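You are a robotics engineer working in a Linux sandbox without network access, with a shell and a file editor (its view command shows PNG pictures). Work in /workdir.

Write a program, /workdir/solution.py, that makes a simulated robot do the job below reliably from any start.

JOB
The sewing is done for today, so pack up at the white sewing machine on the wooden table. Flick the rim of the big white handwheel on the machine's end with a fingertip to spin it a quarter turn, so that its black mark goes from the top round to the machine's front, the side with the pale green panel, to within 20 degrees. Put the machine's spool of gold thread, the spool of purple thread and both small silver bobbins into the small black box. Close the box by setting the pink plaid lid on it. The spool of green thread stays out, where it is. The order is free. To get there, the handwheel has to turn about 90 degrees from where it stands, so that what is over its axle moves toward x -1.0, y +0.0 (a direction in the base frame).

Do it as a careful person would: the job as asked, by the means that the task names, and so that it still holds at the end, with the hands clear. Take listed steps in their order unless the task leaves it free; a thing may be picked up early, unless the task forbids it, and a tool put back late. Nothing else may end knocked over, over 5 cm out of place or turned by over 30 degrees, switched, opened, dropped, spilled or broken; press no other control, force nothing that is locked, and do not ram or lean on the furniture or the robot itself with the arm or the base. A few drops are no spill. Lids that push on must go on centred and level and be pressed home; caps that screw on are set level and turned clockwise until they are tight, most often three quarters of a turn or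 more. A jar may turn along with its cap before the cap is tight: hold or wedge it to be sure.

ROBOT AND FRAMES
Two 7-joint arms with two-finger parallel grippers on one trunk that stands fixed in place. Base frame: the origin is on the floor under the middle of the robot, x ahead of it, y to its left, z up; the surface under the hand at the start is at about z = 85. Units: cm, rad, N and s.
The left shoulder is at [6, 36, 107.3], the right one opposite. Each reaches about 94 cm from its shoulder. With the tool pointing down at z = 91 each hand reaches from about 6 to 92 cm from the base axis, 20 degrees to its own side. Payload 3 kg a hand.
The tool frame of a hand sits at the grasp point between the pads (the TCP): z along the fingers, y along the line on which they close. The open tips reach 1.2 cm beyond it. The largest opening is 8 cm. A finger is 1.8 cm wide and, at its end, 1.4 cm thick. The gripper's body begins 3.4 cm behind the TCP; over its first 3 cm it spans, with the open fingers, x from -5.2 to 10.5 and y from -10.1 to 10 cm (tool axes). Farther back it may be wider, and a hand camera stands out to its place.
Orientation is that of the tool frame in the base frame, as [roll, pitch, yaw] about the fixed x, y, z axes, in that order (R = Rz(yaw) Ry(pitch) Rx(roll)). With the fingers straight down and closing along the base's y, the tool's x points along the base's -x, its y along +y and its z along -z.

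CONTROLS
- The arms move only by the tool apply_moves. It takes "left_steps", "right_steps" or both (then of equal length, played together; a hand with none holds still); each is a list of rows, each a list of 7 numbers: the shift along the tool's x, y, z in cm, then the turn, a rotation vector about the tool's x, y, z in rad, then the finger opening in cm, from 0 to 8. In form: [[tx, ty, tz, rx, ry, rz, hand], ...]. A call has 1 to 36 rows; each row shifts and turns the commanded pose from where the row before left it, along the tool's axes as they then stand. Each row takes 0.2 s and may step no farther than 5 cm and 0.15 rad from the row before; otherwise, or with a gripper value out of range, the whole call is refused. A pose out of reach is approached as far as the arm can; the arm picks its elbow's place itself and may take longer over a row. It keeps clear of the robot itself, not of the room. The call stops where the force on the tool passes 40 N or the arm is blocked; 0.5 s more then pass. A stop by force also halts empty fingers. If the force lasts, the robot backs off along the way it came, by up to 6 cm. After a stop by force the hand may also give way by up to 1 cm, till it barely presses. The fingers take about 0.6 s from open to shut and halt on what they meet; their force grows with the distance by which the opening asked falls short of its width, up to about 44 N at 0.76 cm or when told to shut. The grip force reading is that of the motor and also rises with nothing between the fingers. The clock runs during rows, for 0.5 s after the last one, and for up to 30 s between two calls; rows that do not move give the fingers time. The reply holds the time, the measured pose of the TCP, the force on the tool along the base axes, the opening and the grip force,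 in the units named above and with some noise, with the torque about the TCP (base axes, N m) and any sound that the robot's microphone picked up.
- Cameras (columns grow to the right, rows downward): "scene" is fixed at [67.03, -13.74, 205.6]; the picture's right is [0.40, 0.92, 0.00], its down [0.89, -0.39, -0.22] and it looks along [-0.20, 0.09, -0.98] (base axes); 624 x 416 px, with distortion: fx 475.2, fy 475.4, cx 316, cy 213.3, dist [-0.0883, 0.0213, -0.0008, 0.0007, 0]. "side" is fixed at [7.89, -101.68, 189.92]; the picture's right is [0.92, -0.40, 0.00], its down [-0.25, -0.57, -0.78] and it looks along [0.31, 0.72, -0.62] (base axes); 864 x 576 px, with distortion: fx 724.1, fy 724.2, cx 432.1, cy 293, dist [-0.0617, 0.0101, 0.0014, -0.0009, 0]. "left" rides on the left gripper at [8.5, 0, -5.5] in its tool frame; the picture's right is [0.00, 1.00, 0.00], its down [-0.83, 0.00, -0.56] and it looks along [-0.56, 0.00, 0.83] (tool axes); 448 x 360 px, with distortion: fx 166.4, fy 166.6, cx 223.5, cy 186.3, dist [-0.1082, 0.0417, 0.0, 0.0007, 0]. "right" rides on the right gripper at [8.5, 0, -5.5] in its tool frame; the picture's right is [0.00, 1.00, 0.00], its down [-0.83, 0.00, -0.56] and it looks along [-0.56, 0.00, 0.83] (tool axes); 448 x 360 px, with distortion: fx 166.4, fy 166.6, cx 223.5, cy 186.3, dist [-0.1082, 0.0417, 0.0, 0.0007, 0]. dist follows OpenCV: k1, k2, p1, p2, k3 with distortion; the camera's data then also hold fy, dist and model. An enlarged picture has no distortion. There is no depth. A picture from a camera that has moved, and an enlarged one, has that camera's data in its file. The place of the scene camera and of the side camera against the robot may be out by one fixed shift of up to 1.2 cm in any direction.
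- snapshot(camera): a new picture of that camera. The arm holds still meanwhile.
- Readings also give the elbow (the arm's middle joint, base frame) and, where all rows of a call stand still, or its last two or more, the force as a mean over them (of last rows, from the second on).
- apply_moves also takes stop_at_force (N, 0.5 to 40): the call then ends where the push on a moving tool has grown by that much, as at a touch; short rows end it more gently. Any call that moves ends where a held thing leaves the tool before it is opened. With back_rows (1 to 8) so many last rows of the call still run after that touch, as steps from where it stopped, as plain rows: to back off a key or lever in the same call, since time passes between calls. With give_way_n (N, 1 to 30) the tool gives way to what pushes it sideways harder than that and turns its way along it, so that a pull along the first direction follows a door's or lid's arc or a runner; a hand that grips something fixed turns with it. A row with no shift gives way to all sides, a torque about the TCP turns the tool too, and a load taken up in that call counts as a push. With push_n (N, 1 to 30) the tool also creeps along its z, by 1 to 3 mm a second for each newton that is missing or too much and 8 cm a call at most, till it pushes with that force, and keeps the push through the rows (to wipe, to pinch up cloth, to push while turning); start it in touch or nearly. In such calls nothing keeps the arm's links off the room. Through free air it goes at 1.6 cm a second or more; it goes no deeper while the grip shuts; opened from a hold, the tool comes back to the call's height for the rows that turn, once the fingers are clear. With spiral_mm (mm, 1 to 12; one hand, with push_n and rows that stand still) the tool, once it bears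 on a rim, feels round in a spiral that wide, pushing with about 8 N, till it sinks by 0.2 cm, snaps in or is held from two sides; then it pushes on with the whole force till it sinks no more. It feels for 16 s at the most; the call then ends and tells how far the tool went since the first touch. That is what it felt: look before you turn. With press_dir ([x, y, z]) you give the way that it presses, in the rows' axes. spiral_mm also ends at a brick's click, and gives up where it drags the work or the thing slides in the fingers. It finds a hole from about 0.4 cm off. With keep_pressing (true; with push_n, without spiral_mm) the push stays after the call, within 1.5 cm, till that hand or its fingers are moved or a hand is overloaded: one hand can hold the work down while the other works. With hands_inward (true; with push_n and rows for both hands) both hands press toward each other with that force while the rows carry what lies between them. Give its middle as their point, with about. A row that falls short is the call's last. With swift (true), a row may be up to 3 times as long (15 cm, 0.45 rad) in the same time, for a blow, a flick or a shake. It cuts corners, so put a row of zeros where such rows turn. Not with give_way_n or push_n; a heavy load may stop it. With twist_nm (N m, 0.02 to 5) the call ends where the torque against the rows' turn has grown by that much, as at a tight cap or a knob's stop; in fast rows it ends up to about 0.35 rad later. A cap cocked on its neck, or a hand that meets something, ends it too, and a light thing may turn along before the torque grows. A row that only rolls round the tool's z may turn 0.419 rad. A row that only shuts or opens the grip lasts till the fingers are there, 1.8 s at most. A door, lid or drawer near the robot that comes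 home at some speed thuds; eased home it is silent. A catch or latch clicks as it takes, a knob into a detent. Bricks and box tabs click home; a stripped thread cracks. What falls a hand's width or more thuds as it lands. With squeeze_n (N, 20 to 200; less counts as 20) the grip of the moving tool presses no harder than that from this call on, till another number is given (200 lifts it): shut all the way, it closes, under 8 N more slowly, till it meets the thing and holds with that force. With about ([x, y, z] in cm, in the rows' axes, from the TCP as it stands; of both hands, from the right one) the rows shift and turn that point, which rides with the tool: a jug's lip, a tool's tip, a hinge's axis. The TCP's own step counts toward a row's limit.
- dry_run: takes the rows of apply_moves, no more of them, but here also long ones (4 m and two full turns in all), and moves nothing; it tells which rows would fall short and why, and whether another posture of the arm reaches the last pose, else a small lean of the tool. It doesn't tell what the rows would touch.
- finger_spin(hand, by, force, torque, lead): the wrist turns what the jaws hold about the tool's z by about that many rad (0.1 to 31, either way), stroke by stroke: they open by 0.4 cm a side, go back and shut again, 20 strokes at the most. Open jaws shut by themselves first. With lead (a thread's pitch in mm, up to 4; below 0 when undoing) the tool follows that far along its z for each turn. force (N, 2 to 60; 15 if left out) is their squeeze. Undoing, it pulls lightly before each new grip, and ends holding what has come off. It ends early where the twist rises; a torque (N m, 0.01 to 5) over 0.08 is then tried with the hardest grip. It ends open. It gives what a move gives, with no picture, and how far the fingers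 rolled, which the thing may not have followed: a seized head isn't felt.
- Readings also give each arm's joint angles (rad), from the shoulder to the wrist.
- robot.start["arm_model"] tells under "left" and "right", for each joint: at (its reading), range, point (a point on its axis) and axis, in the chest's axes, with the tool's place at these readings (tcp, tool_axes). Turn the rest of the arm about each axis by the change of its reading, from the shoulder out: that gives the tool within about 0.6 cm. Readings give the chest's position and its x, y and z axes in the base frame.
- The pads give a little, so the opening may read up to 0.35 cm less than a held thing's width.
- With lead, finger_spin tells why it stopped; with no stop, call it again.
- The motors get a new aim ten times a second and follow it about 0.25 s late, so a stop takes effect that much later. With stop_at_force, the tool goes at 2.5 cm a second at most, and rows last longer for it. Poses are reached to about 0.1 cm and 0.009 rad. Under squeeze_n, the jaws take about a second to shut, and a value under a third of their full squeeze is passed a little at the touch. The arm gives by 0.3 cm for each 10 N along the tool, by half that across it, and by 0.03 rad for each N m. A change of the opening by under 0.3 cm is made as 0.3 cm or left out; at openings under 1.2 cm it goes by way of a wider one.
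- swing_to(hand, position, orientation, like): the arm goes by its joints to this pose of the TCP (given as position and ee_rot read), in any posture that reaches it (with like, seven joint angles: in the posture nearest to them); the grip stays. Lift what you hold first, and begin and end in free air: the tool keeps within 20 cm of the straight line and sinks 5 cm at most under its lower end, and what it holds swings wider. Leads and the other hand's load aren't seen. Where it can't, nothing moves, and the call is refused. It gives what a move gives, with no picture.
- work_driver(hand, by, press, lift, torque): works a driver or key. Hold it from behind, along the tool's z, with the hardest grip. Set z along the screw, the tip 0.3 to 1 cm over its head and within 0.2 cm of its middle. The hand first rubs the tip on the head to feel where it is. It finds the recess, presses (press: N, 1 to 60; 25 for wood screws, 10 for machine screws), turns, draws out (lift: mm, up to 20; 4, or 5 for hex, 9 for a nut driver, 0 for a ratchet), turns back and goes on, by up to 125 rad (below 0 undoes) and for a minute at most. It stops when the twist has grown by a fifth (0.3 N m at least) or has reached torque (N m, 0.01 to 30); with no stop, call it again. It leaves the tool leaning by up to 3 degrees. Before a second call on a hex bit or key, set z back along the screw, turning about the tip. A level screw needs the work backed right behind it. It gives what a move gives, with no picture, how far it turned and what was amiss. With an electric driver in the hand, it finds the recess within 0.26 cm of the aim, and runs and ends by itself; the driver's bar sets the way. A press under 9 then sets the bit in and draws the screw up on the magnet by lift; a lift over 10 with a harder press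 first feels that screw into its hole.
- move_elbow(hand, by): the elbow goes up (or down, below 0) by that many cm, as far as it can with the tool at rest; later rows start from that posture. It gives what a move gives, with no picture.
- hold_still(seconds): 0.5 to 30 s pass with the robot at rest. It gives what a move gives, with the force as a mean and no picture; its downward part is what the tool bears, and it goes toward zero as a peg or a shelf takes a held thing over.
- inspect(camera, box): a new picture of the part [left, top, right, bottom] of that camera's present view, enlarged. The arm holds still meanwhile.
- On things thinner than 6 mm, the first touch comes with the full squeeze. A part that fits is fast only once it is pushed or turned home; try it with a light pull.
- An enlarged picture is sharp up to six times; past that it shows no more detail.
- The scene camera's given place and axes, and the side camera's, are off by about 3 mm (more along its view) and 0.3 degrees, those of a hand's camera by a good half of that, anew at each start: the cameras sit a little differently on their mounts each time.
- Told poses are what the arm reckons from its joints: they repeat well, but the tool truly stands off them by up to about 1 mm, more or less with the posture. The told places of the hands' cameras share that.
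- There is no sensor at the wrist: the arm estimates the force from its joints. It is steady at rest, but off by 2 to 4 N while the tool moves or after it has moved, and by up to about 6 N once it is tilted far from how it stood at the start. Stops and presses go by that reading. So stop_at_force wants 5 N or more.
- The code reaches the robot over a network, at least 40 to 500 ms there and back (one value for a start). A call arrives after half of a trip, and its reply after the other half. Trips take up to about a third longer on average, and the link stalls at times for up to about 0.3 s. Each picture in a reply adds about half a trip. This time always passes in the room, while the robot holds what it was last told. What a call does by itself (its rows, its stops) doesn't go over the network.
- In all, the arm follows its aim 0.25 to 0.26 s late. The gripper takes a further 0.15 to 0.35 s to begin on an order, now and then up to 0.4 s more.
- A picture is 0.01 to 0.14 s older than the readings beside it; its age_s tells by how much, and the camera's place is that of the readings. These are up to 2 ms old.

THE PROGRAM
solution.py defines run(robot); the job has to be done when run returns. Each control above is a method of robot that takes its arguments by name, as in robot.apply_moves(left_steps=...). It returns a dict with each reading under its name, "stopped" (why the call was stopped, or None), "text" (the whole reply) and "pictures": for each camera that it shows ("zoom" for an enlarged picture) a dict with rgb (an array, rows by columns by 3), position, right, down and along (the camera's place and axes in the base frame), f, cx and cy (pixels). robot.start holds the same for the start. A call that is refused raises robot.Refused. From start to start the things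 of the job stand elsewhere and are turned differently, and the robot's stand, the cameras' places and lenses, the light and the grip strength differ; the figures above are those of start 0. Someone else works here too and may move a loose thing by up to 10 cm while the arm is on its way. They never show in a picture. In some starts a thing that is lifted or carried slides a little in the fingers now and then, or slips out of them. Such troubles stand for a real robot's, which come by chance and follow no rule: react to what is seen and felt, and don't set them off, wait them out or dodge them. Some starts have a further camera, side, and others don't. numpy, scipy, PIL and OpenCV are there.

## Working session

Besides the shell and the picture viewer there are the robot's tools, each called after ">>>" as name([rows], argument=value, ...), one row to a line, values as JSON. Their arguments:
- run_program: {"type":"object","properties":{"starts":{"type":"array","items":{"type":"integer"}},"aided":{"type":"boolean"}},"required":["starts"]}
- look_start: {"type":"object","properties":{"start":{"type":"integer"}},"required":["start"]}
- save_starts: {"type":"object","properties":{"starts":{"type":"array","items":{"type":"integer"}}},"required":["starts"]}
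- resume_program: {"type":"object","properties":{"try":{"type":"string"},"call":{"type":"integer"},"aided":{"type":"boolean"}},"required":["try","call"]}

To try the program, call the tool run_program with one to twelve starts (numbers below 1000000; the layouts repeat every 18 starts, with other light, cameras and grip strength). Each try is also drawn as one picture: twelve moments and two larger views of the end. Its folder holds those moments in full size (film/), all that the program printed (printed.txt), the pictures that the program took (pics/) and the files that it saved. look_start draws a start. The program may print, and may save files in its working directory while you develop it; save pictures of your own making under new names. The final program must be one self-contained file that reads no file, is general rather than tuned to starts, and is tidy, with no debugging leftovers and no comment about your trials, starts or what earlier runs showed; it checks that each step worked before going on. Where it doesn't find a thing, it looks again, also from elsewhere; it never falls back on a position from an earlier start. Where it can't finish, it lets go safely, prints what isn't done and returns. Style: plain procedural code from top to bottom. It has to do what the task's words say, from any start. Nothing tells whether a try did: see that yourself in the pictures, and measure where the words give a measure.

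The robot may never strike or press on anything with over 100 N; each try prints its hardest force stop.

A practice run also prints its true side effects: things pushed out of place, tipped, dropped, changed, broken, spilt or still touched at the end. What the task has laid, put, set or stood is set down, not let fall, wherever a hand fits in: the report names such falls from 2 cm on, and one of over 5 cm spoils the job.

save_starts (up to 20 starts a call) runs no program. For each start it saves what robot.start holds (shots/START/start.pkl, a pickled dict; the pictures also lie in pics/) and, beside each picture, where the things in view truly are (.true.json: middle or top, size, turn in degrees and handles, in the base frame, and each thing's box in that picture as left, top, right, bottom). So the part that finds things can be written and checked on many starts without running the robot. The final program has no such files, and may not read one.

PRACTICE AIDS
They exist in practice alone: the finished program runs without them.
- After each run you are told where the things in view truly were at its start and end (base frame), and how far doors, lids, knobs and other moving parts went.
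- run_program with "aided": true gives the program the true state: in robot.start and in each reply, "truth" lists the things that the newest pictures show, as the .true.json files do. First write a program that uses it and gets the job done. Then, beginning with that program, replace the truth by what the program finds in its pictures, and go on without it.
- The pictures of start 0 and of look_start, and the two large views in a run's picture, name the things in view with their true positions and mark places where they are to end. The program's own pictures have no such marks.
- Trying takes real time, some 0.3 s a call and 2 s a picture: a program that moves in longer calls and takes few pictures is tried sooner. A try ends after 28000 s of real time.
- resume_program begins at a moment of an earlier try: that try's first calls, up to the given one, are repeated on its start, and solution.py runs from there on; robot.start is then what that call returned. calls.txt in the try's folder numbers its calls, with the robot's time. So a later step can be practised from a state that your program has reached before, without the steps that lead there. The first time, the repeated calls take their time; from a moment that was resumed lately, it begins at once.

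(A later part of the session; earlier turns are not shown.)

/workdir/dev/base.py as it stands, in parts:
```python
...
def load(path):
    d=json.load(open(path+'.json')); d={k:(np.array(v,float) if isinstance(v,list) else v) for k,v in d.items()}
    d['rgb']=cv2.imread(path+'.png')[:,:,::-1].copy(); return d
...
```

```bash
cd /workdir && cat dev/p3_job.py
```

```text
# ---------------------------------------------------------------- the handwheel

def wheel_pose(ahead, up, back=0.0):
    """The right hand, level and open, with its lower fingertip so far past the wheel's front and over its axle."""
    return make_pose(job["wheel"] + [ahead - 4.45, -WHEEL_HALF_WIDTH - back, 4.68 + up], 0, [0, np.pi / 2])


def flick(half, depth):
    """Brush one fingertip down the front of the rim, from half over the axle to half under it."""
    ends = depth + max(abs(half) - 0.7, 0) ** 2 / 12.5
    clear = ends - 0.8
    if move("right", wheel_pose(clear, half, 4), wheel_pose(clear, half)):
        move("right", wheel_pose(ends, half), wheel_pose(depth, 0), wheel_pose(ends, -half),
             wheel_pose(clear, -half), step=4.7)
    up = job["aim"]["right"][2] - wheel_pose(0, 0)[2]
    move("right", wheel_pose(clear - 0.3, up), wheel_pose(clear - 0.3, up, 5))


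def spin_wheel():
    """Flick the wheel till its mark stands at the front. True if it does."""
    job["opening"]["right"], depth, before = 8.0, 0.12, None
    for _ in range(8):
        angle = see_wheel() if travel("right", wheel_pose(2.5, 0, 11)) else None
        if angle is None:
            continue
        missing = wrap(np.pi / 2 - angle)
        print("WHEEL %.1f depth %.2f" % (np.degrees(angle), depth + job["err"][0] * 0.8))
        if abs(missing) < np.radians(9):
            return True
        if before is not None and abs(wrap(angle - before)) < 0.25 * min(abs(missing), 1):
            depth = min(depth + 0.15, 0.6)
        flick(4.5 * np.sign(missing) if abs(missing) > 1.15 else WHEEL_RADIUS * missing / 2, depth)
        before = angle
    return False


# ---------------------------------------------------------------- taking and setting down

def things_of(kind):
    return [thing for thing in job["things"] if thing["kind"] == kind]


def forget(thing):
    job["things"] = [other for other in job["things"] if other is not thing]


def wide_opening(kind):
    return {"lid": 8.0, "bobbin": 3.4}.get(kind, 4.0)


def grip_pose(thing, yaw, lean):
    """The pose in which the fingers hold a thing; the tips lean away from the camera by lean."""
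    forward = heading(yaw) * np.sign(lean)
    lowest = 0.2 + TIP * np.cos(lean) + FINGER_HALF_WIDTH[0] * abs(np.sin(lean))
    if thing["kind"] == "bobbin":
        offset = np.r_[-1.1 * abs(lean) * forward, lowest]
    elif thing["kind"] == "lid":
        offset = UP * 2.3
    else:
        offset = UP * (4.1 - 0.9 * abs(lean))
    return make_pose(thing["at"] + offset, yaw, lean * heading(yaw))


def grip_ways(hand, thing, leans):
    """Runs of three poses to look at a thing from, to stand ready and to grip it."""
    on_pin = thing["at"][2] > TABLE + 20
    yaws = yaws_for(hand, thing["yaw"], np.pi) if thing["kind"] == "lid" else yaws_for(hand, 0, np.pi / 12)
    for lean in leans:
        for yaw in yaws:
            grip = grip_pose(thing, yaw, lean)
            back = UP if on_pin else -tool_axes(grip)[:, 2]
            yield [shifted(grip, back * (9 if on_pin else (HOVER - grip[2]) / back[2])), shifted(grip, back * 4), grip]


def holds(hand, kind):
    if kind == "lid":
        return lid_in_hand(hand) is not None
    return abs(grip_width(hand) - size_of(kind)[0] + 0.1) < 0.35


def let_go(hand, kind):
    set_fingers(hand, wide_opening(kind))


def approach(hand, thing, leans):
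    """Bring the open fingers right over a thing, looking at it on the way. Returns the way to it, or None."""
    opening = job["opening"][hand] = wide_opening(thing["kind"])
    stage = 0
    for _ in range(8):
        way = choose_way(hand, grip_ways(hand, thing, leans), opening, thing)
        if way is None:
            return None
        miss = way[max(stage - 1, 0)] - job["aim"][hand]
        if stage and (np.linalg.norm(miss[:3]) > 1.2 or np.linalg.norm(miss[3:]) > 0.3):
            stage = 0
            rise(hand, way[0][2])
        if stage == 2:
            return way
        if not (move(hand, way[1]) if stage else travel(hand, way[0])) or not look_again(hand, thing):
            rise(hand, way[0][2])
            return None
        stage += 1
    return None


def close_fingers(hand, kind):
    """Close the fingers on a thing. The soft lid is only just touched, since it has to keep its width."""
    if kind != "lid":
        set_fingers(hand, 0.0)
        return holds(hand, kind)
    for _ in range(4):
        for opening in (7.1, LID_GRIP):
            set_fingers(hand, opening)
        job["reply"] = job["robot"].hold_still(seconds=1.0)
        print("   lid width", grip_width(hand))
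        if grip_width(hand) > 6.65:
            return True
    return False


def take(hand, thing, leans):
    """Grip a thing and lift it. Returns the way that the hand took, or None."""
    kind, way = thing["kind"], approach(hand, thing, leans)
    if way is None:
        return None
    if move(hand, way[1]) and feel_toward(hand, way[2]) and close_fingers(hand, kind):
        trace("gripped yaw %.1f lean %.2f" % (way[2][3], np.hypot(*way[2][4:])), hand, thing)
        forget(thing)
        move(hand, way[1], step=2.0)
        move(hand, way[0])
        trace("lifted", hand, thing)
        if holds(hand, kind):
            return way
    trace("take failed", hand, thing)
    let_go(hand, kind)
    move(hand, way[0])
    return None


def set_aside(hand, thing, grip, near):
    """Stand the held thing on a free part of the table, keeping the lean with which it was gripped."""
    kind, offset = thing["kind"], grip[:3] - thing["at"]
    spots = np.c_[grid(np.arange(-42, -21, 3), np.arange(-30, 26, 3)) + job["wheel"][:2]]
    spots = np.c_[spots, np.full(len(spots), TABLE)]
    spots = spots[(distance_to_things(spots + UP) > size_of(kind)[0] / 2 + 4.5) & (spots[:, 0] > 36)]
    spots = spots[np.argsort(np.linalg.norm(spots[:, :2] - near, axis=1))]
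    ends = [np.r_[spot + offset, grip[3:]] for spot in spots]
    way = choose_way(hand, ([shifted(end, UP * 9), shifted(end, UP * 2.5), end] for end in ends), wide_opening(kind))
    if way is None or not travel(hand, way[0]) or not holds(hand, kind):
        return False
    move(hand, way[1])
    feel_toward(hand, way[2])
    trace("set aside", hand, thing)
    let_go(hand, kind)
    job["things"].append(dict(thing, at=way[2][:3] - offset))
    return move(hand, way[0])


def put_down(hand, kind):
    """Stand whatever the hand still holds on the table and open the fingers."""
    if holds(hand, kind):
        pose = job["aim"][hand]
        thing = {"kind": kind, "at": np.r_[pose[:2], TABLE], "yaw": pose[3]}
        rise(hand)
        if set_aside(hand, thing, grip_pose(thing, pose[3], pose[4:] @ heading(pose[3])), pose[:2]):
            return
    let_go(hand, kind)
    rise(hand)


def fetch(kind):
    """Get a thing of this kind into an upright hand that also reaches the box. Returns the hand, or None."""
    for attempt in range(6):
        if not things_of(kind) or not things_of("box"):
            search()
        if not things_of(kind) or not things_of("box"):
            continue
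        box = things_of("box")[0]
        thing = min(things_of(kind), key=lambda other: other["at"][0])
        hands, opening = hands_for(thing["at"], box["at"]), wide_opening(kind)
        direct = [hand for hand in hands if box_view(hand, box, kind) is not None
                  and choose_way(hand, grip_ways(hand, thing, [0]), opening, thing) is not None]
        if direct:
            hand = direct[attempt // 2 % len(direct)]
            if take(hand, thing, [0]):
                return hand
            continue
        for hand in hands_for(thing["at"]):
            if choose_way(hand, grip_ways(hand, thing, LEANS), opening, thing) is not None:
                way = take(hand, thing, LEANS)
                if way and not set_aside(hand, thing, way[2], (box["at"][:2] + thing["at"][:2]) / 2 * [1, 0.5]):
                    put_down(hand, kind)
                break
        else:
            print("no way to reach", kind, thing["at"])
            forget(thing)
    return None


# ---------------------------------------------------------------- filling the box

def box_view(hand, box, kind):
    """The pose from which the hand looks into the box, turned as it has to be to put this kind there."""
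    ways = []
    for yaw in yaws_for(hand, box["yaw"] + (0 if kind in ("lid", "blade") else np.pi / 2), np.pi):
        low = make_pose(box["at"] + UP * 2.0, yaw)
        ways.append([shifted(at_height(low, 103), np.r_[heading(yaw) * 7, 0]), at_height(low, 95), low])
    way = choose_way(hand, ways, 2.0, box)
    return way and way[0]


def look_into_box(hand, kind):
    """Go to the box and see where it stands and what is in it. Returns the box, or None."""
    for _ in range(4):
        if not things_of("box"):
            search([hand])
            continue
        box = things_of("box")[0]
        view = box_view(hand, box, kind)
        if view is None or not travel(hand, view):
            return None
        expected = box["at"].copy()
        if look_again(hand, box) and np.linalg.norm(box["at"] - expected) < 1.5:
            return box
    return None


def contents_along(box, yaw):
    """The box's contents as rows of place along and across the box, radius and top."""
    rows = [[*((item["at"] - box["at"]) @ turn(UP * yaw))[:2], size_of(item["kind"])[0] / 2,
             BOX_FLOOR + size_of(item["kind"])[2]] for item in box["contents"]]
    return np.reshape(rows, (-1, 4))


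def spot_margins(spots, kind, contents):
    """How much room a thing and the fingers round it have at spots of place, twist and height in the box."""
    radius, place = size_of(kind)[0] / 2, spots[:, :2]
    margin = (BOX_INSIDE - radius - np.abs(place)).min(axis=1)
    tips = spots[:, 3] - TIP
    along, across = heading(spots[:, 2]).T, heading(spots[:, 2] + np.pi / 2).T
    inner = radius + 0.15
    for level, item in [(RIM, None)] + [(item[3], item) for item in contents]:
        thick = np.interp(level - tips, FINGER_FROM_TIP, FINGER_THICKNESS)
        half = np.interp(level - tips, FINGER_FROM_TIP, FINGER_HALF_WIDTH)
        if item is None:
            reach = np.abs(place) + np.abs(along) * (inner + thick)[:, None] + np.abs(across) * half[:, None]
            room = (BOX_INSIDE - reach).min(axis=1)
        else:
            apart = item[:2] - place
            margin = np.minimum(margin, np.linalg.norm(apart, axis=1) - item[2] - radius)
            room = np.hypot(np.maximum(np.abs((apart * along).sum(axis=1)) - inner - thick, 0),
                            np.maximum(np.abs((apart * across).sum(axis=1)) - half, 0)) - item[2]
        margin = np.where(tips > level + 0.15, margin, np.minimum(margin, room))
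    return margin


def plan_spot(kind, contents):
    """Where to lower a thing into the box, and where to slide it to there; the bobbins' end lies ahead."""
    hang = grip_pose({"kind": kind, "at": np.zeros(3)}, 0, 0)[2]
    lowest = max(BOX_FLOOR + 0.1 + hang, RIM + 0.25 - 3.4)
    spots = grid(np.arange(-2.8, 2.81, 0.1), np.arange(-1.6, 1.61, 0.1), [-0.15, 0, 0.15],
                 lowest + np.array([0, 0.8, 1.5]))
    margin = spot_margins(spots, kind, contents)
    cost = 0.12 * (spots[:, 3] - lowest) + 0.2 * np.abs(spots[:, 2])
    if kind == "bobbin":
        cost += 0.1 * np.abs(np.abs(spots[:, 1]) - 1.2) + 0.03 * np.abs(spots[:, 0] - 0.1)
    elif (contents[:, 2] > 1.2).sum() == 0:
        tucked = np.argmax(np.where(spots[:, 3] == lowest, np.minimum(margin, 0.05) * 10, -99)
                           + 0.5 * spots[:, 0] + np.abs(spots[:, 1]) - 5 * np.abs(spots[:, 2]))
        best = np.argmax(np.minimum(margin, 0.5) - 5 * cost - 0.1 * np.linalg.norm(spots - spots[tucked], axis=1))
        return spots[best], spots[tucked]
    best = np.argmax(np.minimum(margin, 0.35) - cost)
    if margin[best] < 0.2: print("   spot", kind, spots[best].round(2), "margin", margin[best].round(2))
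    return spots[best], spots[best]


def stow(hand, kind):
    """Set the held thing down in the box. True if the box then holds one thing more."""
    box = look_into_box(hand, kind)
    if box is None or not holds(hand, kind):
        return False
    trace("at box", hand, {"kind": kind})
    count, yaw = len(box["contents"]), box["yaw"]
    if contents_along(box, yaw)[:, 0] @ (contents_along(box, yaw)[:, 2] < 1.2) < 0:
        yaw += np.pi
    hand_yaw = job["aim"][hand][3] + wrap(yaw + np.pi / 2 - job["aim"][hand][3], np.pi)
    lowered, tucked = [make_pose(at_height(np.r_[box["at"] + turn(UP * yaw) @ [*spot[:2], 0], 0, 0, 0], spot[3])[:3],
                                 hand_yaw + spot[2]) for spot in plan_spot(kind, contents_along(box, yaw))]
    above = shifted(lowered, UP * (RIM + 1.5 - BOX_FLOOR))
    if not (move(hand, at_height(above, HOVER), above) and holds(hand, kind) and box_in_place(hand, box)):
        return False
    if not feel_toward(hand, lowered) and job["aim"][hand][2] > lowered[2] + 1.5:
        trace("blocked", hand, {"kind": kind})
        return False
    trace("down", hand, {"kind": kind})
    if not box_in_place(hand, box):
        return False
    move(hand, at_height(tucked, job["aim"][hand][2]), step=0.5)
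    set_fingers(hand, size_of(kind)[0] + 0.3)
    rise(hand, 96)
    box = look_into_box(hand, kind)
    return box is not None and len(box["contents"]) > count


def push_bobbins_to_end():
    """Make room for the spools: the shut fingers push the bobbins to one end of the box."""
    for _ in range(2):
        hand = hands_for(things_of("box")[0]["at"])[0]
        job["opening"][hand] = 0.0
        box = look_into_box(hand, "blade")
        if box is None or not box["contents"] or (contents_along(box, 0)[:, 2] > 1.2).any():
            return
        yaw = box["yaw"] + np.pi * (contents_along(box, box["yaw"])[:, 0].mean() < 0)
        last = contents_along(box, yaw)[:, 0].min()
        if last > 2.6 or last < -0.8:
            return
        hand_yaw = job["aim"][hand][3] + wrap(yaw - job["aim"][hand][3], np.pi)
        start, end, back = [make_pose(box["at"] + np.r_[heading(yaw) * along, 2.05], hand_yaw)
                            for along in (max(last - 2.4, -2.85), 1.08, 0.7)]
        if move(hand, at_height(start, HOVER), at_height(start, RIM + 2)) and feel_toward(hand, start):
            feel_toward(hand, end)
            move(hand, back)
        rise(hand, 96)


def packed(kind):
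    """How many bobbins or spools the box held at the last look."""
    return sum(item["kind"] == kind for item in job["contents"])


def pack(kind):
    """Put the thing or things of this kind into the box. True if they are in it."""
    shape = "bobbin" if kind == "bobbin" else "spool"
    wanted = 2 if kind == "bobbin" else packed("spool") + 1
    for _ in range(6):
        if packed(shape) >= wanted:
            break
        hand = fetch(kind)
        if hand is not None and not any(stow(hand, kind) for _ in range(2) if holds(hand, kind) and rise(hand)):
            put_down(hand, kind)
            look_into_box(hand, kind)
        elif hand is None:
            hand = hands_for(things_of("box")[0]["at"])[0] if things_of("box") else None
            if hand is None or look_into_box(hand, kind) is None:
                break
    return packed(shape) >= wanted


# ---------------------------------------------------------------- closing the box

def lid_pose(box, yaw, held, offset, height, tilt):
    """The hand's pose that puts the lid's lower edge at this height, offset and tilted toward one corner."""
    frame = turn(UP * yaw)
    pose = make_pose([0, 0, 0], yaw - held["yaw"], (frame @ [-0.07 * tilt, -0.10 * tilt, 0])[:2])
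    pose[:3] = box["at"] + frame @ [offset, offset, height - TABLE] - tool_axes(pose) @ held["at"]
    return pose


def set_lid(hand):
    """Hook the held lid over one corner of the box, then level and lower it."""
    box = look_into_box(hand, "lid")
    held = lid_in_hand(hand)
    if box is None or held is None:
        return False
    yaw = job["aim"][hand][3] + wrap(box["yaw"] - job["aim"][hand][3], np.pi)
    above = lid_pose(box, yaw, held, 0.4, RIM + 1.4, 1)
    if not move(hand, at_height(above, HOVER), above) or not box_in_place(hand, box):
        return False
    trace("over", hand, {"kind": "lid"})
    for offset, height, tilt in ((0.4, RIM, 1), (-0.3, RIM, 1), (-0.35, RIM - 0.2, 0.15), (-0.35, RIM - 0.6, 0)):
        move(hand, lid_pose(box, yaw, held, offset, height, tilt), step=0.25)
    trace("level", hand, {"kind": "lid"})
    seated = lid_pose(box, yaw, held, -0.3, SEATED_LID, 0)
    feel_toward(hand, seated)
    trace("seat", hand, {"kind": "lid"})
    if job["aim"][hand][2] > seated[2] + 0.7 or not box_in_place(hand, box):
        return False
    let_go(hand, "lid")
    rise(hand)
    return True


def close_box():
    for _ in range(3):
        hand = fetch("lid")
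        if hand is None:
            continue
        if not any(set_lid(hand) for _ in range(2) if rise(hand)):
            put_down(hand, "lid")
            continue
        return lid_is_on(hand)
    return False
```

```bash
cd /workdir && cat dev/p2_truth.py dev/p4_devrun.py; cat dev/base.py; cat logsheet.py mont.py
```

```text
# ---------------------------------------------------------------- dev perception
import pickle
LOG=[]
LID_GRIP=6.7
LEANS=[0,0.2,-0.2,0.3,-0.35,0.42,-0.55,-0.7]
NAMES={'black pin box':'box','plaid box lid':'lid','bobbin':'bobbin','gold topstitching thread':'gold','thread spool':'purple'}
def look(hand, point, half, tag=''):
    pose, lens = measured(hand), job["lens"][hand]
    axes = tool_axes(pose)
    cam = dict(lens, position=pose[:3] + axes @ lens["mount"], **{n: axes @ lens["in_tool"][n] for n in ("right", "down", "along")})
    if half is None:
        r=job['robot'].snapshot(camera=hand); pic=r['pictures'][hand]
    else:
        d=np.array(point)-cam['position']; z=d@cam['along']; x,y=d@cam['right']/z,d@cam['down']/z
        k=1+lens['dist'][0]*(x*x+y*y)+lens['dist'][1]*(x*x+y*y)**2
        u,v=lens['cx']+lens['f']*x*k,lens['cy']+lens['f']*y*k
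        H,W=lens['shape']; hh=np.clip(lens['f']*half/z,H/12,H/2-1); hw=hh*W/H
        u=np.clip(u,hw,W-hw);v=np.clip(v,hh,H-hh)
        r=job['robot'].inspect(camera=hand,box=[int(u-hw),int(v-hh),int(u+hw),int(v+hh)]); pic=r['pictures']['zoom']
    LOG.append(dict(tag=tag,hand=hand,pic=pic,pose=pose,width=grip_width(hand),truth=r.get('truth'),point=point))
    return convert(r.get('truth'))
def convert(T):
    out=[]
    for t in T or []:
        if t['name'] in NAMES:
            k=NAMES[t['name']]; at=np.array([*t['centre'][:2],t['foot_top_z'][0]])
            if k=='purple' and np.linalg.norm(at[:2]-job['purple0'])>0.3 and (job.get('green0') is None or np.linalg.norm(at[:2]-job['green0'])<0.3) and job['reply']['time']<25: k='green'; job['green0']=at[:2]
            elif k=='purple' and job.get('green0') is not None and np.linalg.norm(at[:2]-job['green0'])<0.3: k='green'
            out.append(dict(kind=k,at=at,yaw=np.radians(t['yaw']),tilt=t['tilt'],centre=np.array(t['centre'])))
    return out
def inside(box,t): return t['kind'] not in('box','lid') and (np.abs(((t['at']-box['at'])@turn(UP*box['yaw']))[:2])<[4.4,3]).all() and t['at'][2]<90
def look_again(hand,th):
    size=size_of(th['kind'])
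    T=look(hand,th['at']+UP*size[2]*0.7,size[0]*0.5+2.5,'again '+th['kind'])
    box=things_of('box')[0] if things_of('box') else None
    c=[t for t in T if t['kind']==th['kind'] and not (box and inside(box,t))]
    if not c or min(np.linalg.norm(t['at']-th['at']) for t in c)>0.5:
        T=look(hand,th['at'],14,'again wide '+th['kind']); c=[t for t in T if t['kind']==th['kind'] and not (box and inside(box,t))]
    if not c: print('   GONE',th['kind'],th['at']); forget(th); return False
    t=min(c,key=lambda t:np.linalg.norm(t['at']-th['at']))
    if np.linalg.norm(t['at']-th['at'])>0.5 or t['tilt']>5: print('   MOVED',th['kind'],th['at'],t['at'],'tilt',t['tilt'],'yaw',np.degrees(th['yaw']).round(),np.degrees(t['yaw']).round(),'t',job['reply']['time'],'tcp z',measured(hand)[2].round())
    th.update(at=t['at'],yaw=t['yaw']); job['looked']=th
    if th['kind']=='box':
        job['contents']=th['contents']=[dict(t,kind='bobbin' if t['kind']=='bobbin' else 'spool') for t in T if inside(th,t)]
        d=[(t['kind'],((t['at']-th['at'])@turn(UP*th['yaw'])).round(1).tolist(),t['tilt']) for t in th['contents']]
        job['d']=d
    return True
def search(hands=HANDS):
    print('   SEARCH t',job['reply']['time']); found=[]; W=job['wheel']
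    if len(hands)==2:
        for h in hands: park(h)
    for h in hands:
        move(h,*plan_travel(h,make_pose([38,18 if h=='left' else -18,138])))
        for x in (-39,-19):
            for y in ((8,32) if h=='left' else (-42,-14)): found+=look(h,np.array([W[0]+x,W[1]+y,85]),16,'survey')
    found+=convert(job['robot'].snapshot(camera=h)['truth'])
    things=[]
    box=[t for t in found if t['kind']=='box']
    for t in found:
        if not any(np.linalg.norm(t['at']-o['at'])<0.2 for o in things) and not(box and inside(box[0],t)) and t['at'][2]<120: things.append(t)
    job['things']=things+[t for t in job['things'] if t['at'][2]>110 and not any(o['kind']=='gold' for o in things)]
    if job['reply']['time']>25: print('   found',[(t['kind'],t['at'].round(1).tolist(),t['tilt']) for t in job['things']])
def trace(tag,hand,th):
    p=measured(hand); c=[t for t in convert(job['reply'].get('truth')) if t['kind']==th['kind']]
    if not c: print('  ',tag,th['kind'],'not seen'); return
    t=min(c,key=lambda t:np.linalg.norm(t['centre']-p[:3]))
    extra=''
    if th['kind']=='lid':
        b=[t for t in convert(job['reply'].get('truth')) if t['kind']=='box']
        if b and np.linalg.norm((t['centre']-b[0]['at'])[:2])<3: extra='on box %s boxtilt %s dyaw %.0f'%(((t['centre']-b[0]['at'])@turn(UP*p[3])).round(2),b[0]['tilt'],np.degrees(wrap(t['yaw']-b[0]['yaw'],np.pi)))
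    rel=tool_axes(p).T@(t['centre']-p[:3]); last=job.get('rel'); job['rel']=rel
    if not(tag in('lifted','at box','down','set aside','over','level') and np.linalg.norm(rel-last)<0.25 and not job['reply']['stopped']) and not(tag.endswith('0.00') and np.hypot(*rel[:2])<0.3 and not job['reply']['stopped']): print('  ',tag,hand[0],th['kind'],'rel',(tool_axes(p).T@(t['centre']-p[:3])).round(1),'tilt',t['tilt'],'w',grip_width(hand),'z',p[2].round(1),'t',job['reply']['time'],(job['reply']['stopped'] or '')[:70],extra)
    if tag in('at box','lifted') and th['kind']!='lid': look(hand,p[:3]+tool_axes(p)[:,2]*1.5,3.5,'held '+th['kind'])
def lid_in_hand(hand):
    p=measured(hand); c=[t for t in look(hand,p[:3],7,'held lid') if t['kind']=='lid']
    if not c or np.linalg.norm(c[0]['centre']-p[:3])>4: return None
    e=job['err']
    return dict(at=tool_axes(p).T@(c[0]['centre']-UP*1.2-p[:3])+[e[0],e[1],0],yaw=wrap(c[0]['yaw']-p[3],np.pi)+e[2])
def lid_is_on(hand):
    box=things_of('box')[0]; T=look(hand,box['at']+UP*4,7.5,'closed')
    l=[t for t in T if t['kind']=='lid'][0]; print('LID',l['centre']-box['at'],l['tilt'],'err',job['err'].round(2)); return abs(l['centre'][2]-89.6)<0.15
def see_wheel():
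    look('right',job['W'],6,'wheel'); job['wheel']=job['W']+[job['err'][0]*0.8,0,0]
    return np.radians([t['now'] for t in LOG[-1]['truth'] if t['name']=='handwheel'][0])
def box_in_place(hand,box):
    T=[t for t in look(hand,box['at']+UP*3,6.5,'box near') if t['kind']=='box']
    if not T: print('   box not listed'); return True
    ok=np.linalg.norm(T[0]['at']-box['at'])<1.5
    if not ok: print('   BOX MOVED',box['at'],T[0]['at'],'tcp',measured(hand)[:3].round(1))
    return ok


def run(robot):
    try: work(robot)
    finally: pickle.dump(dict(log=LOG,lens=job['lens'],wheel=job['wheel'],start={k:v for k,v in robot.start.items() if k!='pictures'}),open('log.pkl','wb'))
def work(robot):
    s=robot.start
    job.update(robot=robot,reply=s,arm_model=s['arm_model'],chest=np.array(s['chest position']),things=[],aim={h:np.zeros(6) for h in HANDS},opening={h:8.0 for h in HANDS},lens={},looked=None,contents=[])
    for h in HANDS:
        job['aim'][h]=p=measured(h); c=s['pictures'][h]; A=tool_axes(p)
        job['lens'][h]=dict({k:c[k] for k in('f','fy','cx','cy','dist')},shape=c['rgb'].shape[:2],mount=A.T@(c['position']-p[:3]),in_tool={n:A.T@c[n] for n in('right','down','along')})
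    job['wheel']=W=np.array([t for t in s['truth'] if t['name']=='handwheel'][0]['centre'])
    job['purple0']=np.array([t for t in s['truth'] if t['name']=='thread spool'][0]['centre'][:2])
    job['err']=np.random.default_rng(int(abs(s['left_position'][0])*100)).uniform(-1,1,3)*[0.15,0.15,0.015]
    job['things']=[t for t in convert(s['truth']) if t['kind']=='gold']
    move('right',park_pose('right')); move('left',make_pose([42,12,138],0,[0.45,0])); look('left',None,None,'machine wide'); look('left',W+SPOOL_PIN+[-3,2,0],24,'machine')
    search()
    for h in ('left','right'):
        box=things_of('box')[0]
        for y in (0,1.5,3.0) if h=='right' else (0,-1.5,-3):
            if travel(h,make_pose([*box['at'][:2],101],y)): look(h,box['at']+UP*3,7.5,'calib')
    job['W']=W; spin_wheel(); job['wheel']=W
    done={'bobbin':pack('bobbin')}
    push_bobbins_to_end()
    for k in('gold','purple'): done[k]=pack(k)
    done['lid']=close_box()
    for h in HANDS: park(h)
    print('DONE',done,job.get('d'))
import numpy as np, cv2, pickle, json
from scipy.spatial.transform import Rotation as Rot
from scipy import optimize, ndimage
S={}
def unit(v):
    v=np.asarray(v,float); return v/np.linalg.norm(v)
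def rot(v): return Rot.from_rotvec(np.asarray(v,float)).as_matrix()
def axes(z,x):
    z=unit(z); x=np.asarray(x,float); x=unit(x-(x@z)*z); return np.column_stack([x,np.cross(z,x),z])
def down(yaw=0,tilt=0,toward=0):
    """yaw 0: camera toward robot; tilt: tips lean toward azimuth"""
    R=rot([0,0,yaw])@np.diag([-1.,1,-1])
    return rot(tilt*np.array([np.sin(toward),-np.cos(toward),0]))@R
def note(r):
    if 'left_position' in r: S['r']=r
    return r
def pose(h):
    r=S['r']; return np.array(r[h+'_position'],float),Rot.from_euler('xyz',r[h+'_ee_rot']).as_matrix()
def fk(h,q):
    m=S['model'][h]; R=np.eye(3); t=np.zeros(3); P=[];A=[]
    for i in range(7):
        a=R@np.array(m['axis'][i]); p=R@np.array(m['point'][i])+t
        P.append(p);A.append(a)
        Q=rot(unit(a)*(q[i]-m['at'][i])); R=Q@R; t=Q@(t-p)+p
    c=S['chest']
    return R@np.array(m['tcp'])+t+c, R@np.array(m['tool_axes']).T, np.array(P)+c, np.array(A)
def ik(h,p,R,q,n=60):
    q=np.array(q,float); lim=np.array(S['model'][h]['range'])
    for _ in range(n):
        t,Q,P,A=fk(h,q)
        e=np.r_[(p-t)/30,Rot.from_matrix(R@Q.T).as_rotvec()]
        if np.linalg.norm(e)<1e-3: break
        J=np.vstack([np.cross(A,t-P).T/30,A.T])
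        d=J.T@np.linalg.solve(J@J.T+0.003*np.eye(6),e)
        q=np.clip(q+d*min(1,0.3/np.abs(d).max()),lim[:,0],lim[:,1])
    return q,np.linalg.norm(e)
def init(robot,start=None):
    s=start or robot.start
    S['robot']=robot; S['r']=s
    if 'arm_model' in s: S['model']=s['arm_model']
    S['chest']=np.array(s['chest position']); S['grip']={h:min(8,s[h+'_grip_width']) for h in('left','right')}
def rows_to(p0,R0,p1,R1,g,step=4.0,turn=0.12,n=None):
    w=Rot.from_matrix(R0.T@R1).as_rotvec()
    n=n or max(1,int(np.ceil(max(np.linalg.norm(p1-p0)/step,np.linalg.norm(w)/turn))))
    out=[]
    for i in range(n):
        R=R0@rot(w*i/n)
        out.append([*map(float,R.T@(p1-p0)/n),*map(float,w/n),float(g)])
    return out
def play(h,rows,**kw):
    for i in range(0,len(rows),36):
        r=note(S['robot'].apply_moves(**{h+'_steps':rows[i:i+36]},**kw))
        if r['stopped']: print('STOP',h,r['stopped']); break
    return r
def go(h,p,R=None,g=None,step=4.0,fine=False,**kw):
    if g is not None: S['grip'][h]=g
    p=np.array(p,float); p0,R0=pose(h)
    if R is None: R=R0
    r=play(h,rows_to(p0,R0,p,R,S['grip'][h],step),**kw)
    if fine and not r['stopped']:
        p0,R0=pose(h)
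        if np.linalg.norm(p-p0)>0.05: r=play(h,rows_to(p0,R0,p,R,S['grip'][h],step),**kw)
    return r
def grip(h,g,**kw):
    S['grip'][h]=g
    return play(h,[[0,0,0,0,0,0,g]],**kw)
def proj(p,P):
    d=np.array(P,float)-p['position']; z=d@p['along']
    x=(d@p['right'])/z;y=(d@p['down'])/z
    if 'dist' in p:
        k1,k2,p1,p2,k3=p['dist']; r2=x*x+y*y; k=1+k1*r2+k2*r2*r2
        x,y=x*k+2*p1*x*y+p2*(r2+2*x*x),y*k+p1*(r2+2*y*y)+2*p2*x*y
    return np.stack([p['cx']+p['f']*x,p['cy']+p.get('fy',p['f'])*y],-1)
def snap(c):
    r=S['robot'].snapshot(camera=c); S['truth']=r.get('truth'); return r['pictures'][c]
def zoom(c,pic,P,half):
    u,v=proj(pic,P); H,W=pic['rgb'].shape[:2]
    z=(np.array(P)-pic['position'])@pic['along']
    hh=min(max(pic['f']*half/z,H/12),H/2); hw=hh*W/H
    u=np.clip(u,hw,W-hw);v=np.clip(v,hh,H-hh)
    r=S['robot'].inspect(camera=c,box=[int(u-hw),int(v-hh),int(u+hw),int(v+hh)]); S['truth']=r.get('truth')
    return r['pictures']['zoom']
def true(name,T=None):
    return [t for t in (T or S['truth']) if t['name'].startswith(name)]
def show(h,tag=''):
    r=S['r']; print(tag,h,'t',r['time'],'p',r[h+'_position'],'rot',r[h+'_ee_rot'],'F',r[h+'_ft_force'],'w',r[h+'_grip_width'],'gf',r[h+'_finger_force'],'q',r[h+'_joint angles'],'el',r[h+'_elbow'],r['stopped'])
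def load(path):
    d=json.load(open(path+'.json')); d={k:(np.array(v,float) if isinstance(v,list) else v) for k,v in d.items()}
    d['rgb']=cv2.imread(path+'.png')[:,:,::-1].copy(); return d
def ray(p,uv):
    uv=np.array(uv,float); x=(uv[...,0]-p['cx'])/p['f']; y=(uv[...,1]-p['cy'])/p.get('fy',p['f'])
    if 'dist' in p:
        o=cv2.undistortPoints(np.stack([x,y],-1).reshape(-1,1,2),np.eye(3),np.array(p['dist'])).reshape(uv.shape); x,y=o[...,0],o[...,1]
    return x[...,None]*p['right']+y[...,None]*p['down']+p['along']
def hit(p,uv,ax,val):
    d=ray(p,uv); return p['position']+d*((val-p['position'][ax])/d[...,ax])[...,None]
import pickle,sys,glob,cv2
from mont import mont
run=sys.argv[1]; L=pickle.load(open(glob.glob(f'runs/{run}*/log.pkl')[0],'rb'))['log']
sel=[int(a) for a in sys.argv[2:]] or range(len(L))
mont([L[i]['pic']['rgb'][:,:,::-1].copy() for i in sel],4,'v/a.png',['%d %s'%(i,L[i]['tag']) for i in sel])
import sys,cv2,numpy as np
def mont(ims,cols,out=None,labels=None,scale=1):
    h=max(i.shape[0] for i in ims);w=max(i.shape[1] for i in ims)
    rows=(len(ims)+cols-1)//cols
    M=np.zeros((rows*h,cols*w,3),np.uint8)
    for k,i in enumerate(ims):
        i=i.copy()
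        if i.ndim==2: i=cv2.cvtColor(i,cv2.COLOR_GRAY2BGR)
        if labels: cv2.putText(i,str(labels[k]),(4,16),0,0.55,(0,255,255),2)
        M[k//cols*h:k//cols*h+i.shape[0],k%cols*w:k%cols*w+i.shape[1]]=i
    if scale!=1: M=cv2.resize(M,None,fx=scale,fy=scale,interpolation=cv2.INTER_AREA if scale<1 else cv2.INTER_CUBIC)
    if out: cv2.imwrite(out,M)
    return M
if __name__=='__main__':
    out,cols,scale=sys.argv[1],int(sys.argv[2]),float(sys.argv[3])
    fs=sys.argv[4:]
    mont([cv2.imread(f) for f in fs],cols,out,[f.split('/')[-1][:-4] if 'shots' not in f else f.split('/')[1] for f in fs],scale)
```

```bash
cd /workdir && head -30 runs/019_start22/printed.txt | cut -c1-260; echo; grep -n "MOVE FAILED" runs/019_start26/printed.txt | cut -c1-260; python - <<'E'
import pickle,glob,collections
for f in sorted(glob.glob('runs/*/log.pkl')):
    d=pickle.load(open(f,'rb')); print(f,len(d['log']),dict(collections.Counter(l['tag'] for l in d['log'])))
E
nproc; free -g
```

```text
   SEARCH t 3.5
WHEEL -0.0 depth 0.19
WHEEL 101.3 depth 0.19
WHEEL 91.2 depth 0.19
   MOVE FAILED right 109.1 [  0.93  65.91 -25.62   0.     0.     0.  ] [ 38. -40. 142.   0.   0.   0.] 
   MOVE FAILED left 110.9 [-1.06 10.1  42.85  0.    0.   -0.  ] [39.  25.9 99.   0.   0.   0. ] 
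   MOVE FAILED right 113.3 [  0.94  65.91 -25.62   0.    -0.     0.  ] [ 38. -40. 142.   0.   0.   0.] 
   MOVE FAILED left 114.4 [-1.06 10.1  42.85  0.    0.   -0.  ] [39.  25.9 99.   0.   0.   0. ] 
   MOVE FAILED right 116.8 [  0.94  65.91 -25.62   0.    -0.     0.  ] [ 38. -40. 142.   0.   0.   0.] 
   MOVE FAILED left 118.0 [-1.06 10.1  42.85  0.    0.   -0.  ] [39.  25.9 99.   0.   0.   0. ] 
   MOVE FAILED right 120.5 [  0.94  65.91 -25.62   0.    -0.     0.  ] [ 38. -40. 142.   0.   0.   0.] 
   MOVE FAILED left 121.6 [-1.06 10.1  42.85  0.    0.   -0.  ] [39.  25.9 99.   0.   0.   0. ] 
   MOVE FAILED right 124.0 [  0.94  65.91 -25.62   0.    -0.     0.  ] [ 38. -40. 142.   0.   0.   0.] 
   MOVE FAILED left 125.2 [-1.06 10.1  42.85  0.    0.   -0.  ] [39.  25.9 99.   0.   0.   0. ] 
   MOVE FAILED right 127.7 [  0.94  65.91 -25.62   0.    -0.     0.  ] [ 38. -40. 142.   0.   0.   0.] 
   MOVE FAILED left 128.8 [-1.06 10.1  42.85  0.    0.   -0.  ] [39.  25.9 99.   0.   0.   0. ] 
   MOVE FAILED right 131.1 [  0.94  65.91 -25.62   0.    -0.     0.  ] [ 38. -40. 142.   0.   0.   0.] 
   MOVE FAILED left 132.4 [10.82 50.92 38.87  1.08  0.   -0.  ] [ 27.1 -15.  103.   -1.1   0.    0. ] 
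   MOVE FAILED right 133.5 [  0.94  65.91 -25.61   0.    -0.     0.  ] [ 38. -40. 142.   0.   0.   0.] 
   MOVE FAILED left 135.2 [20.3  48.04 38.87  2.65 -0.   -0.  ] [ 17.6 -12.1 103.   -2.7   0.    0. ] 
   MOVE FAILED right 141.0 [  0.94  65.91 -25.62   0.    -0.     0.  ] [ 38. -40. 142.   0.   0.   0.] 
   MOVE FAILED left 142.7 [-33.58  25.95  14.45   0.78  -0.14   0.14] [ 7.150e+01  1.000e+01  1.274e+02 -8.000e-01  1.000e-01 -1.000e-01] 
   MOVE FAILED right 149.6 [  0.94  65.91 -25.62   0.    -0.     0.  ] [ 38. -40. 142.   0.   0.   0.] 
   MOVE FAILED left 150.8 [-33.58  25.95  14.45   0.78  -0.14   0.14] [ 7.150e+01  1.000e+01  1.274e+02 -8.000e-01  1.000e-01 -1.000e-01] 
   MOVE FAILED right 157.4 [  0.94  65.91 -25.62   0.    -0.     0.  ] [ 38. -40. 142.   0.   0.   0.] 
   MOVE FAILED left 158.5 [-33.58  25.95  14.45   0.78  -0.14   0.14] [ 7.150e+01  1.000e+01  1.274e+02 -8.000e-01  1.000e-01 -1.000e-01] 
   MOVE FAILED right 166.0 [  0.93  65.91 -25.62   0.    -0.     0.  ] [ 38. -40. 142.   0.   0.   0.] 
   MOVE FAILED left 167.1 [-33.58  25.95  14.45   0.78  -0.14   0.14] [ 7.150e+01  1.000e+01  1.274e+02 -8.000e-01  1.000e-01 -1.000e-01] 
   MOVE FAILED right 174.9 [  0.94  65.91 -25.62   0.    -0.     0.  ] [ 38. -40. 142.   0.   0.   0.] 
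   MOVE FAILED left 176.0 [-33.58  25.95  14.45   0.78  -0.14   0.14] [ 7.150e+01  1.000e+01  1.274e+02 -8.000e-01  1.000e-01 -1.000e-01] 

9:   MOVE FAILED left 278.4 [ 0.71 -2.55 -1.5  -0.01  0.01 -0.01] [ 38.  36. 142.   0.   0.   0.] stopped in row 17 (left hand): the arm was blocked; the commanded pose is now th
runs/010_start2/log.pkl 42 {'machine wide': 1, 'machine': 1, 'survey wide': 2, 'survey': 8, 'box calib': 2, 'calib': 6, 'wheel wide': 1, 'wheel': 2, 'lost': 3, 'hover wide bobbin': 1, 'hover bobbin': 1, 'box holding bobbin': 1, 'held bobbin': 1, 'box after bobbin': 1, 'box swept': 1, 'gold wide': 1, 'gold': 1, 'held gold lean': 1, 'hover wide gold': 1, 'hover gold': 1, 'box holding gold': 1, 'held gold': 1, 'box after gold': 1, 'hover wide lid': 1, 'hover lid': 1}
runs/013_start10/log.pkl 48 {'machine wide': 1, 'machine': 1, 'survey': 8, 'calib': 6, 'wheel wide': 1, 'wheel': 2, 'again bobbin': 5, 'held bobbin': 5, 'again box': 10, 'again wide bobbin': 1, 'again gold': 2, 'held gold': 3, 'again purple': 1, 'held purple': 2}
runs/013_start2/log.pkl 140 {'machine wide': 1, 'machine': 1, 'survey': 96, 'calib': 6, 'wheel wide': 1, 'wheel': 2, 'again bobbin': 3, 'held bobbin': 5, 'again box': 11, 'again gold': 2, 'held gold': 3, 'again purple': 1, 'held purple': 2, 'again lid': 2, 'held lid': 4}
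runs/014_start10/log.pkl 62 {'machine wide': 1, 'machine': 1, 'survey': 8, 'calib': 6, 'wheel': 5, 'again bobbin': 8, 'held bobbin': 5, 'again box': 11, 'again wide bobbin': 1, 'again gold': 4, 'held gold': 3, 'again purple': 2, 'held purple': 2, 'again lid': 2, 'held lid': 2, 'closed': 1}
runs/014_start17/log.pkl 84 {'machine wide': 1, 'machine': 1, 'survey': 24, 'calib': 6, 'wheel': 2, 'again bobbin': 6, 'held bobbin': 5, 'again box': 12, 'again gold': 4, 'held gold': 3, 'again purple': 2, 'held purple': 2, 'again lid': 8, 'held lid': 6, 'again wide lid': 1, 'closed': 1}
runs/014_start2/log.pkl 57 {'machine wide': 1, 'machine': 1, 'survey': 8, 'calib': 6, 'wheel': 3, 'again bobbin': 6, 'held bobbin': 5, 'again box': 11, 'again gold': 4, 'held gold': 3, 'again purple': 2, 'held purple': 2, 'again lid': 2, 'held lid': 2, 'closed': 1}
runs/014_start6/log.pkl 48 {'machine wide': 1, 'machine': 1, 'survey': 8, 'calib': 6, 'wheel': 3, 'again bobbin': 4, 'held bobbin': 4, 'again box': 10, 'again gold': 4, 'held gold': 3, 'again purple': 2, 'held purple': 2}
runs/019_start21/log.pkl 73 {'machine wide': 1, 'machine': 1, 'survey': 8, 'calib': 6, 'wheel': 3, 'again bobbin': 4, 'held bobbin': 4, 'again box': 11, 'box near': 10, 'again gold': 4, 'held gold': 3, 'again purple': 2, 'held purple': 2, 'again lid': 7, 'again wide lid': 2, 'held lid': 4, 'closed': 1}
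runs/019_start22/log.pkl 22 {'machine wide': 1, 'machine': 1, 'survey': 8, 'calib': 6, 'wheel': 3, 'again bobbin': 2, 'held bobbin': 1}
runs/019_start23/log.pkl 68 {'machine wide': 1, 'machine': 1, 'survey': 8, 'calib': 6, 'wheel': 2, 'again bobbin': 6, 'held bobbin': 5, 'again box': 11, 'box near': 10, 'again gold': 4, 'held gold': 3, 'again purple': 2, 'held purple': 2, 'again lid': 4, 'held lid': 2, 'closed': 1}
runs/019_start24/log.pkl 67 {'machine wide': 1, 'machine': 1, 'survey': 8, 'calib': 6, 'wheel': 2, 'again bobbin': 4, 'held bobbin': 4, 'again box': 11, 'box near': 10, 'again gold': 4, 'held gold': 3, 'again purple': 2, 'held purple': 2, 'again lid': 4, 'held lid': 4, 'closed': 1}
runs/019_start26/log.pkl 68 {'machine wide': 1, 'machine': 1, 'survey': 8, 'calib': 6, 'wheel': 2, 'again bobbin': 7, 'again wide bobbin': 2, 'held bobbin': 4, 'again box': 11, 'box near': 10, 'again gold': 4, 'held gold': 3, 'again purple': 2, 'held purple': 2, 'again lid': 2, 'held lid': 2, 'closed': 1}
runs/019_start31/log.pkl 96 {'machine wide': 1, 'machine': 1, 'survey': 24, 'calib': 6, 'wheel': 2, 'again bobbin': 4, 'held bobbin': 4, 'again box': 13, 'box near': 11, 'again gold': 4, 'held gold': 3, 'again purple': 2, 'held purple': 2, 'again lid': 8, 'held lid': 9, 'again wide box': 1, 'closed': 1}
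2
               total        used        free      shared  buff/cache   available
Mem:               3           0           3           0           0           3
Swap:              0           0           0
```

```bash
cd /workdir && python logsheet.py 019_start21 0 1 2 3 4 5 6 7 8 9 10 11 12 13 14 15
```

```text
(no output)
```

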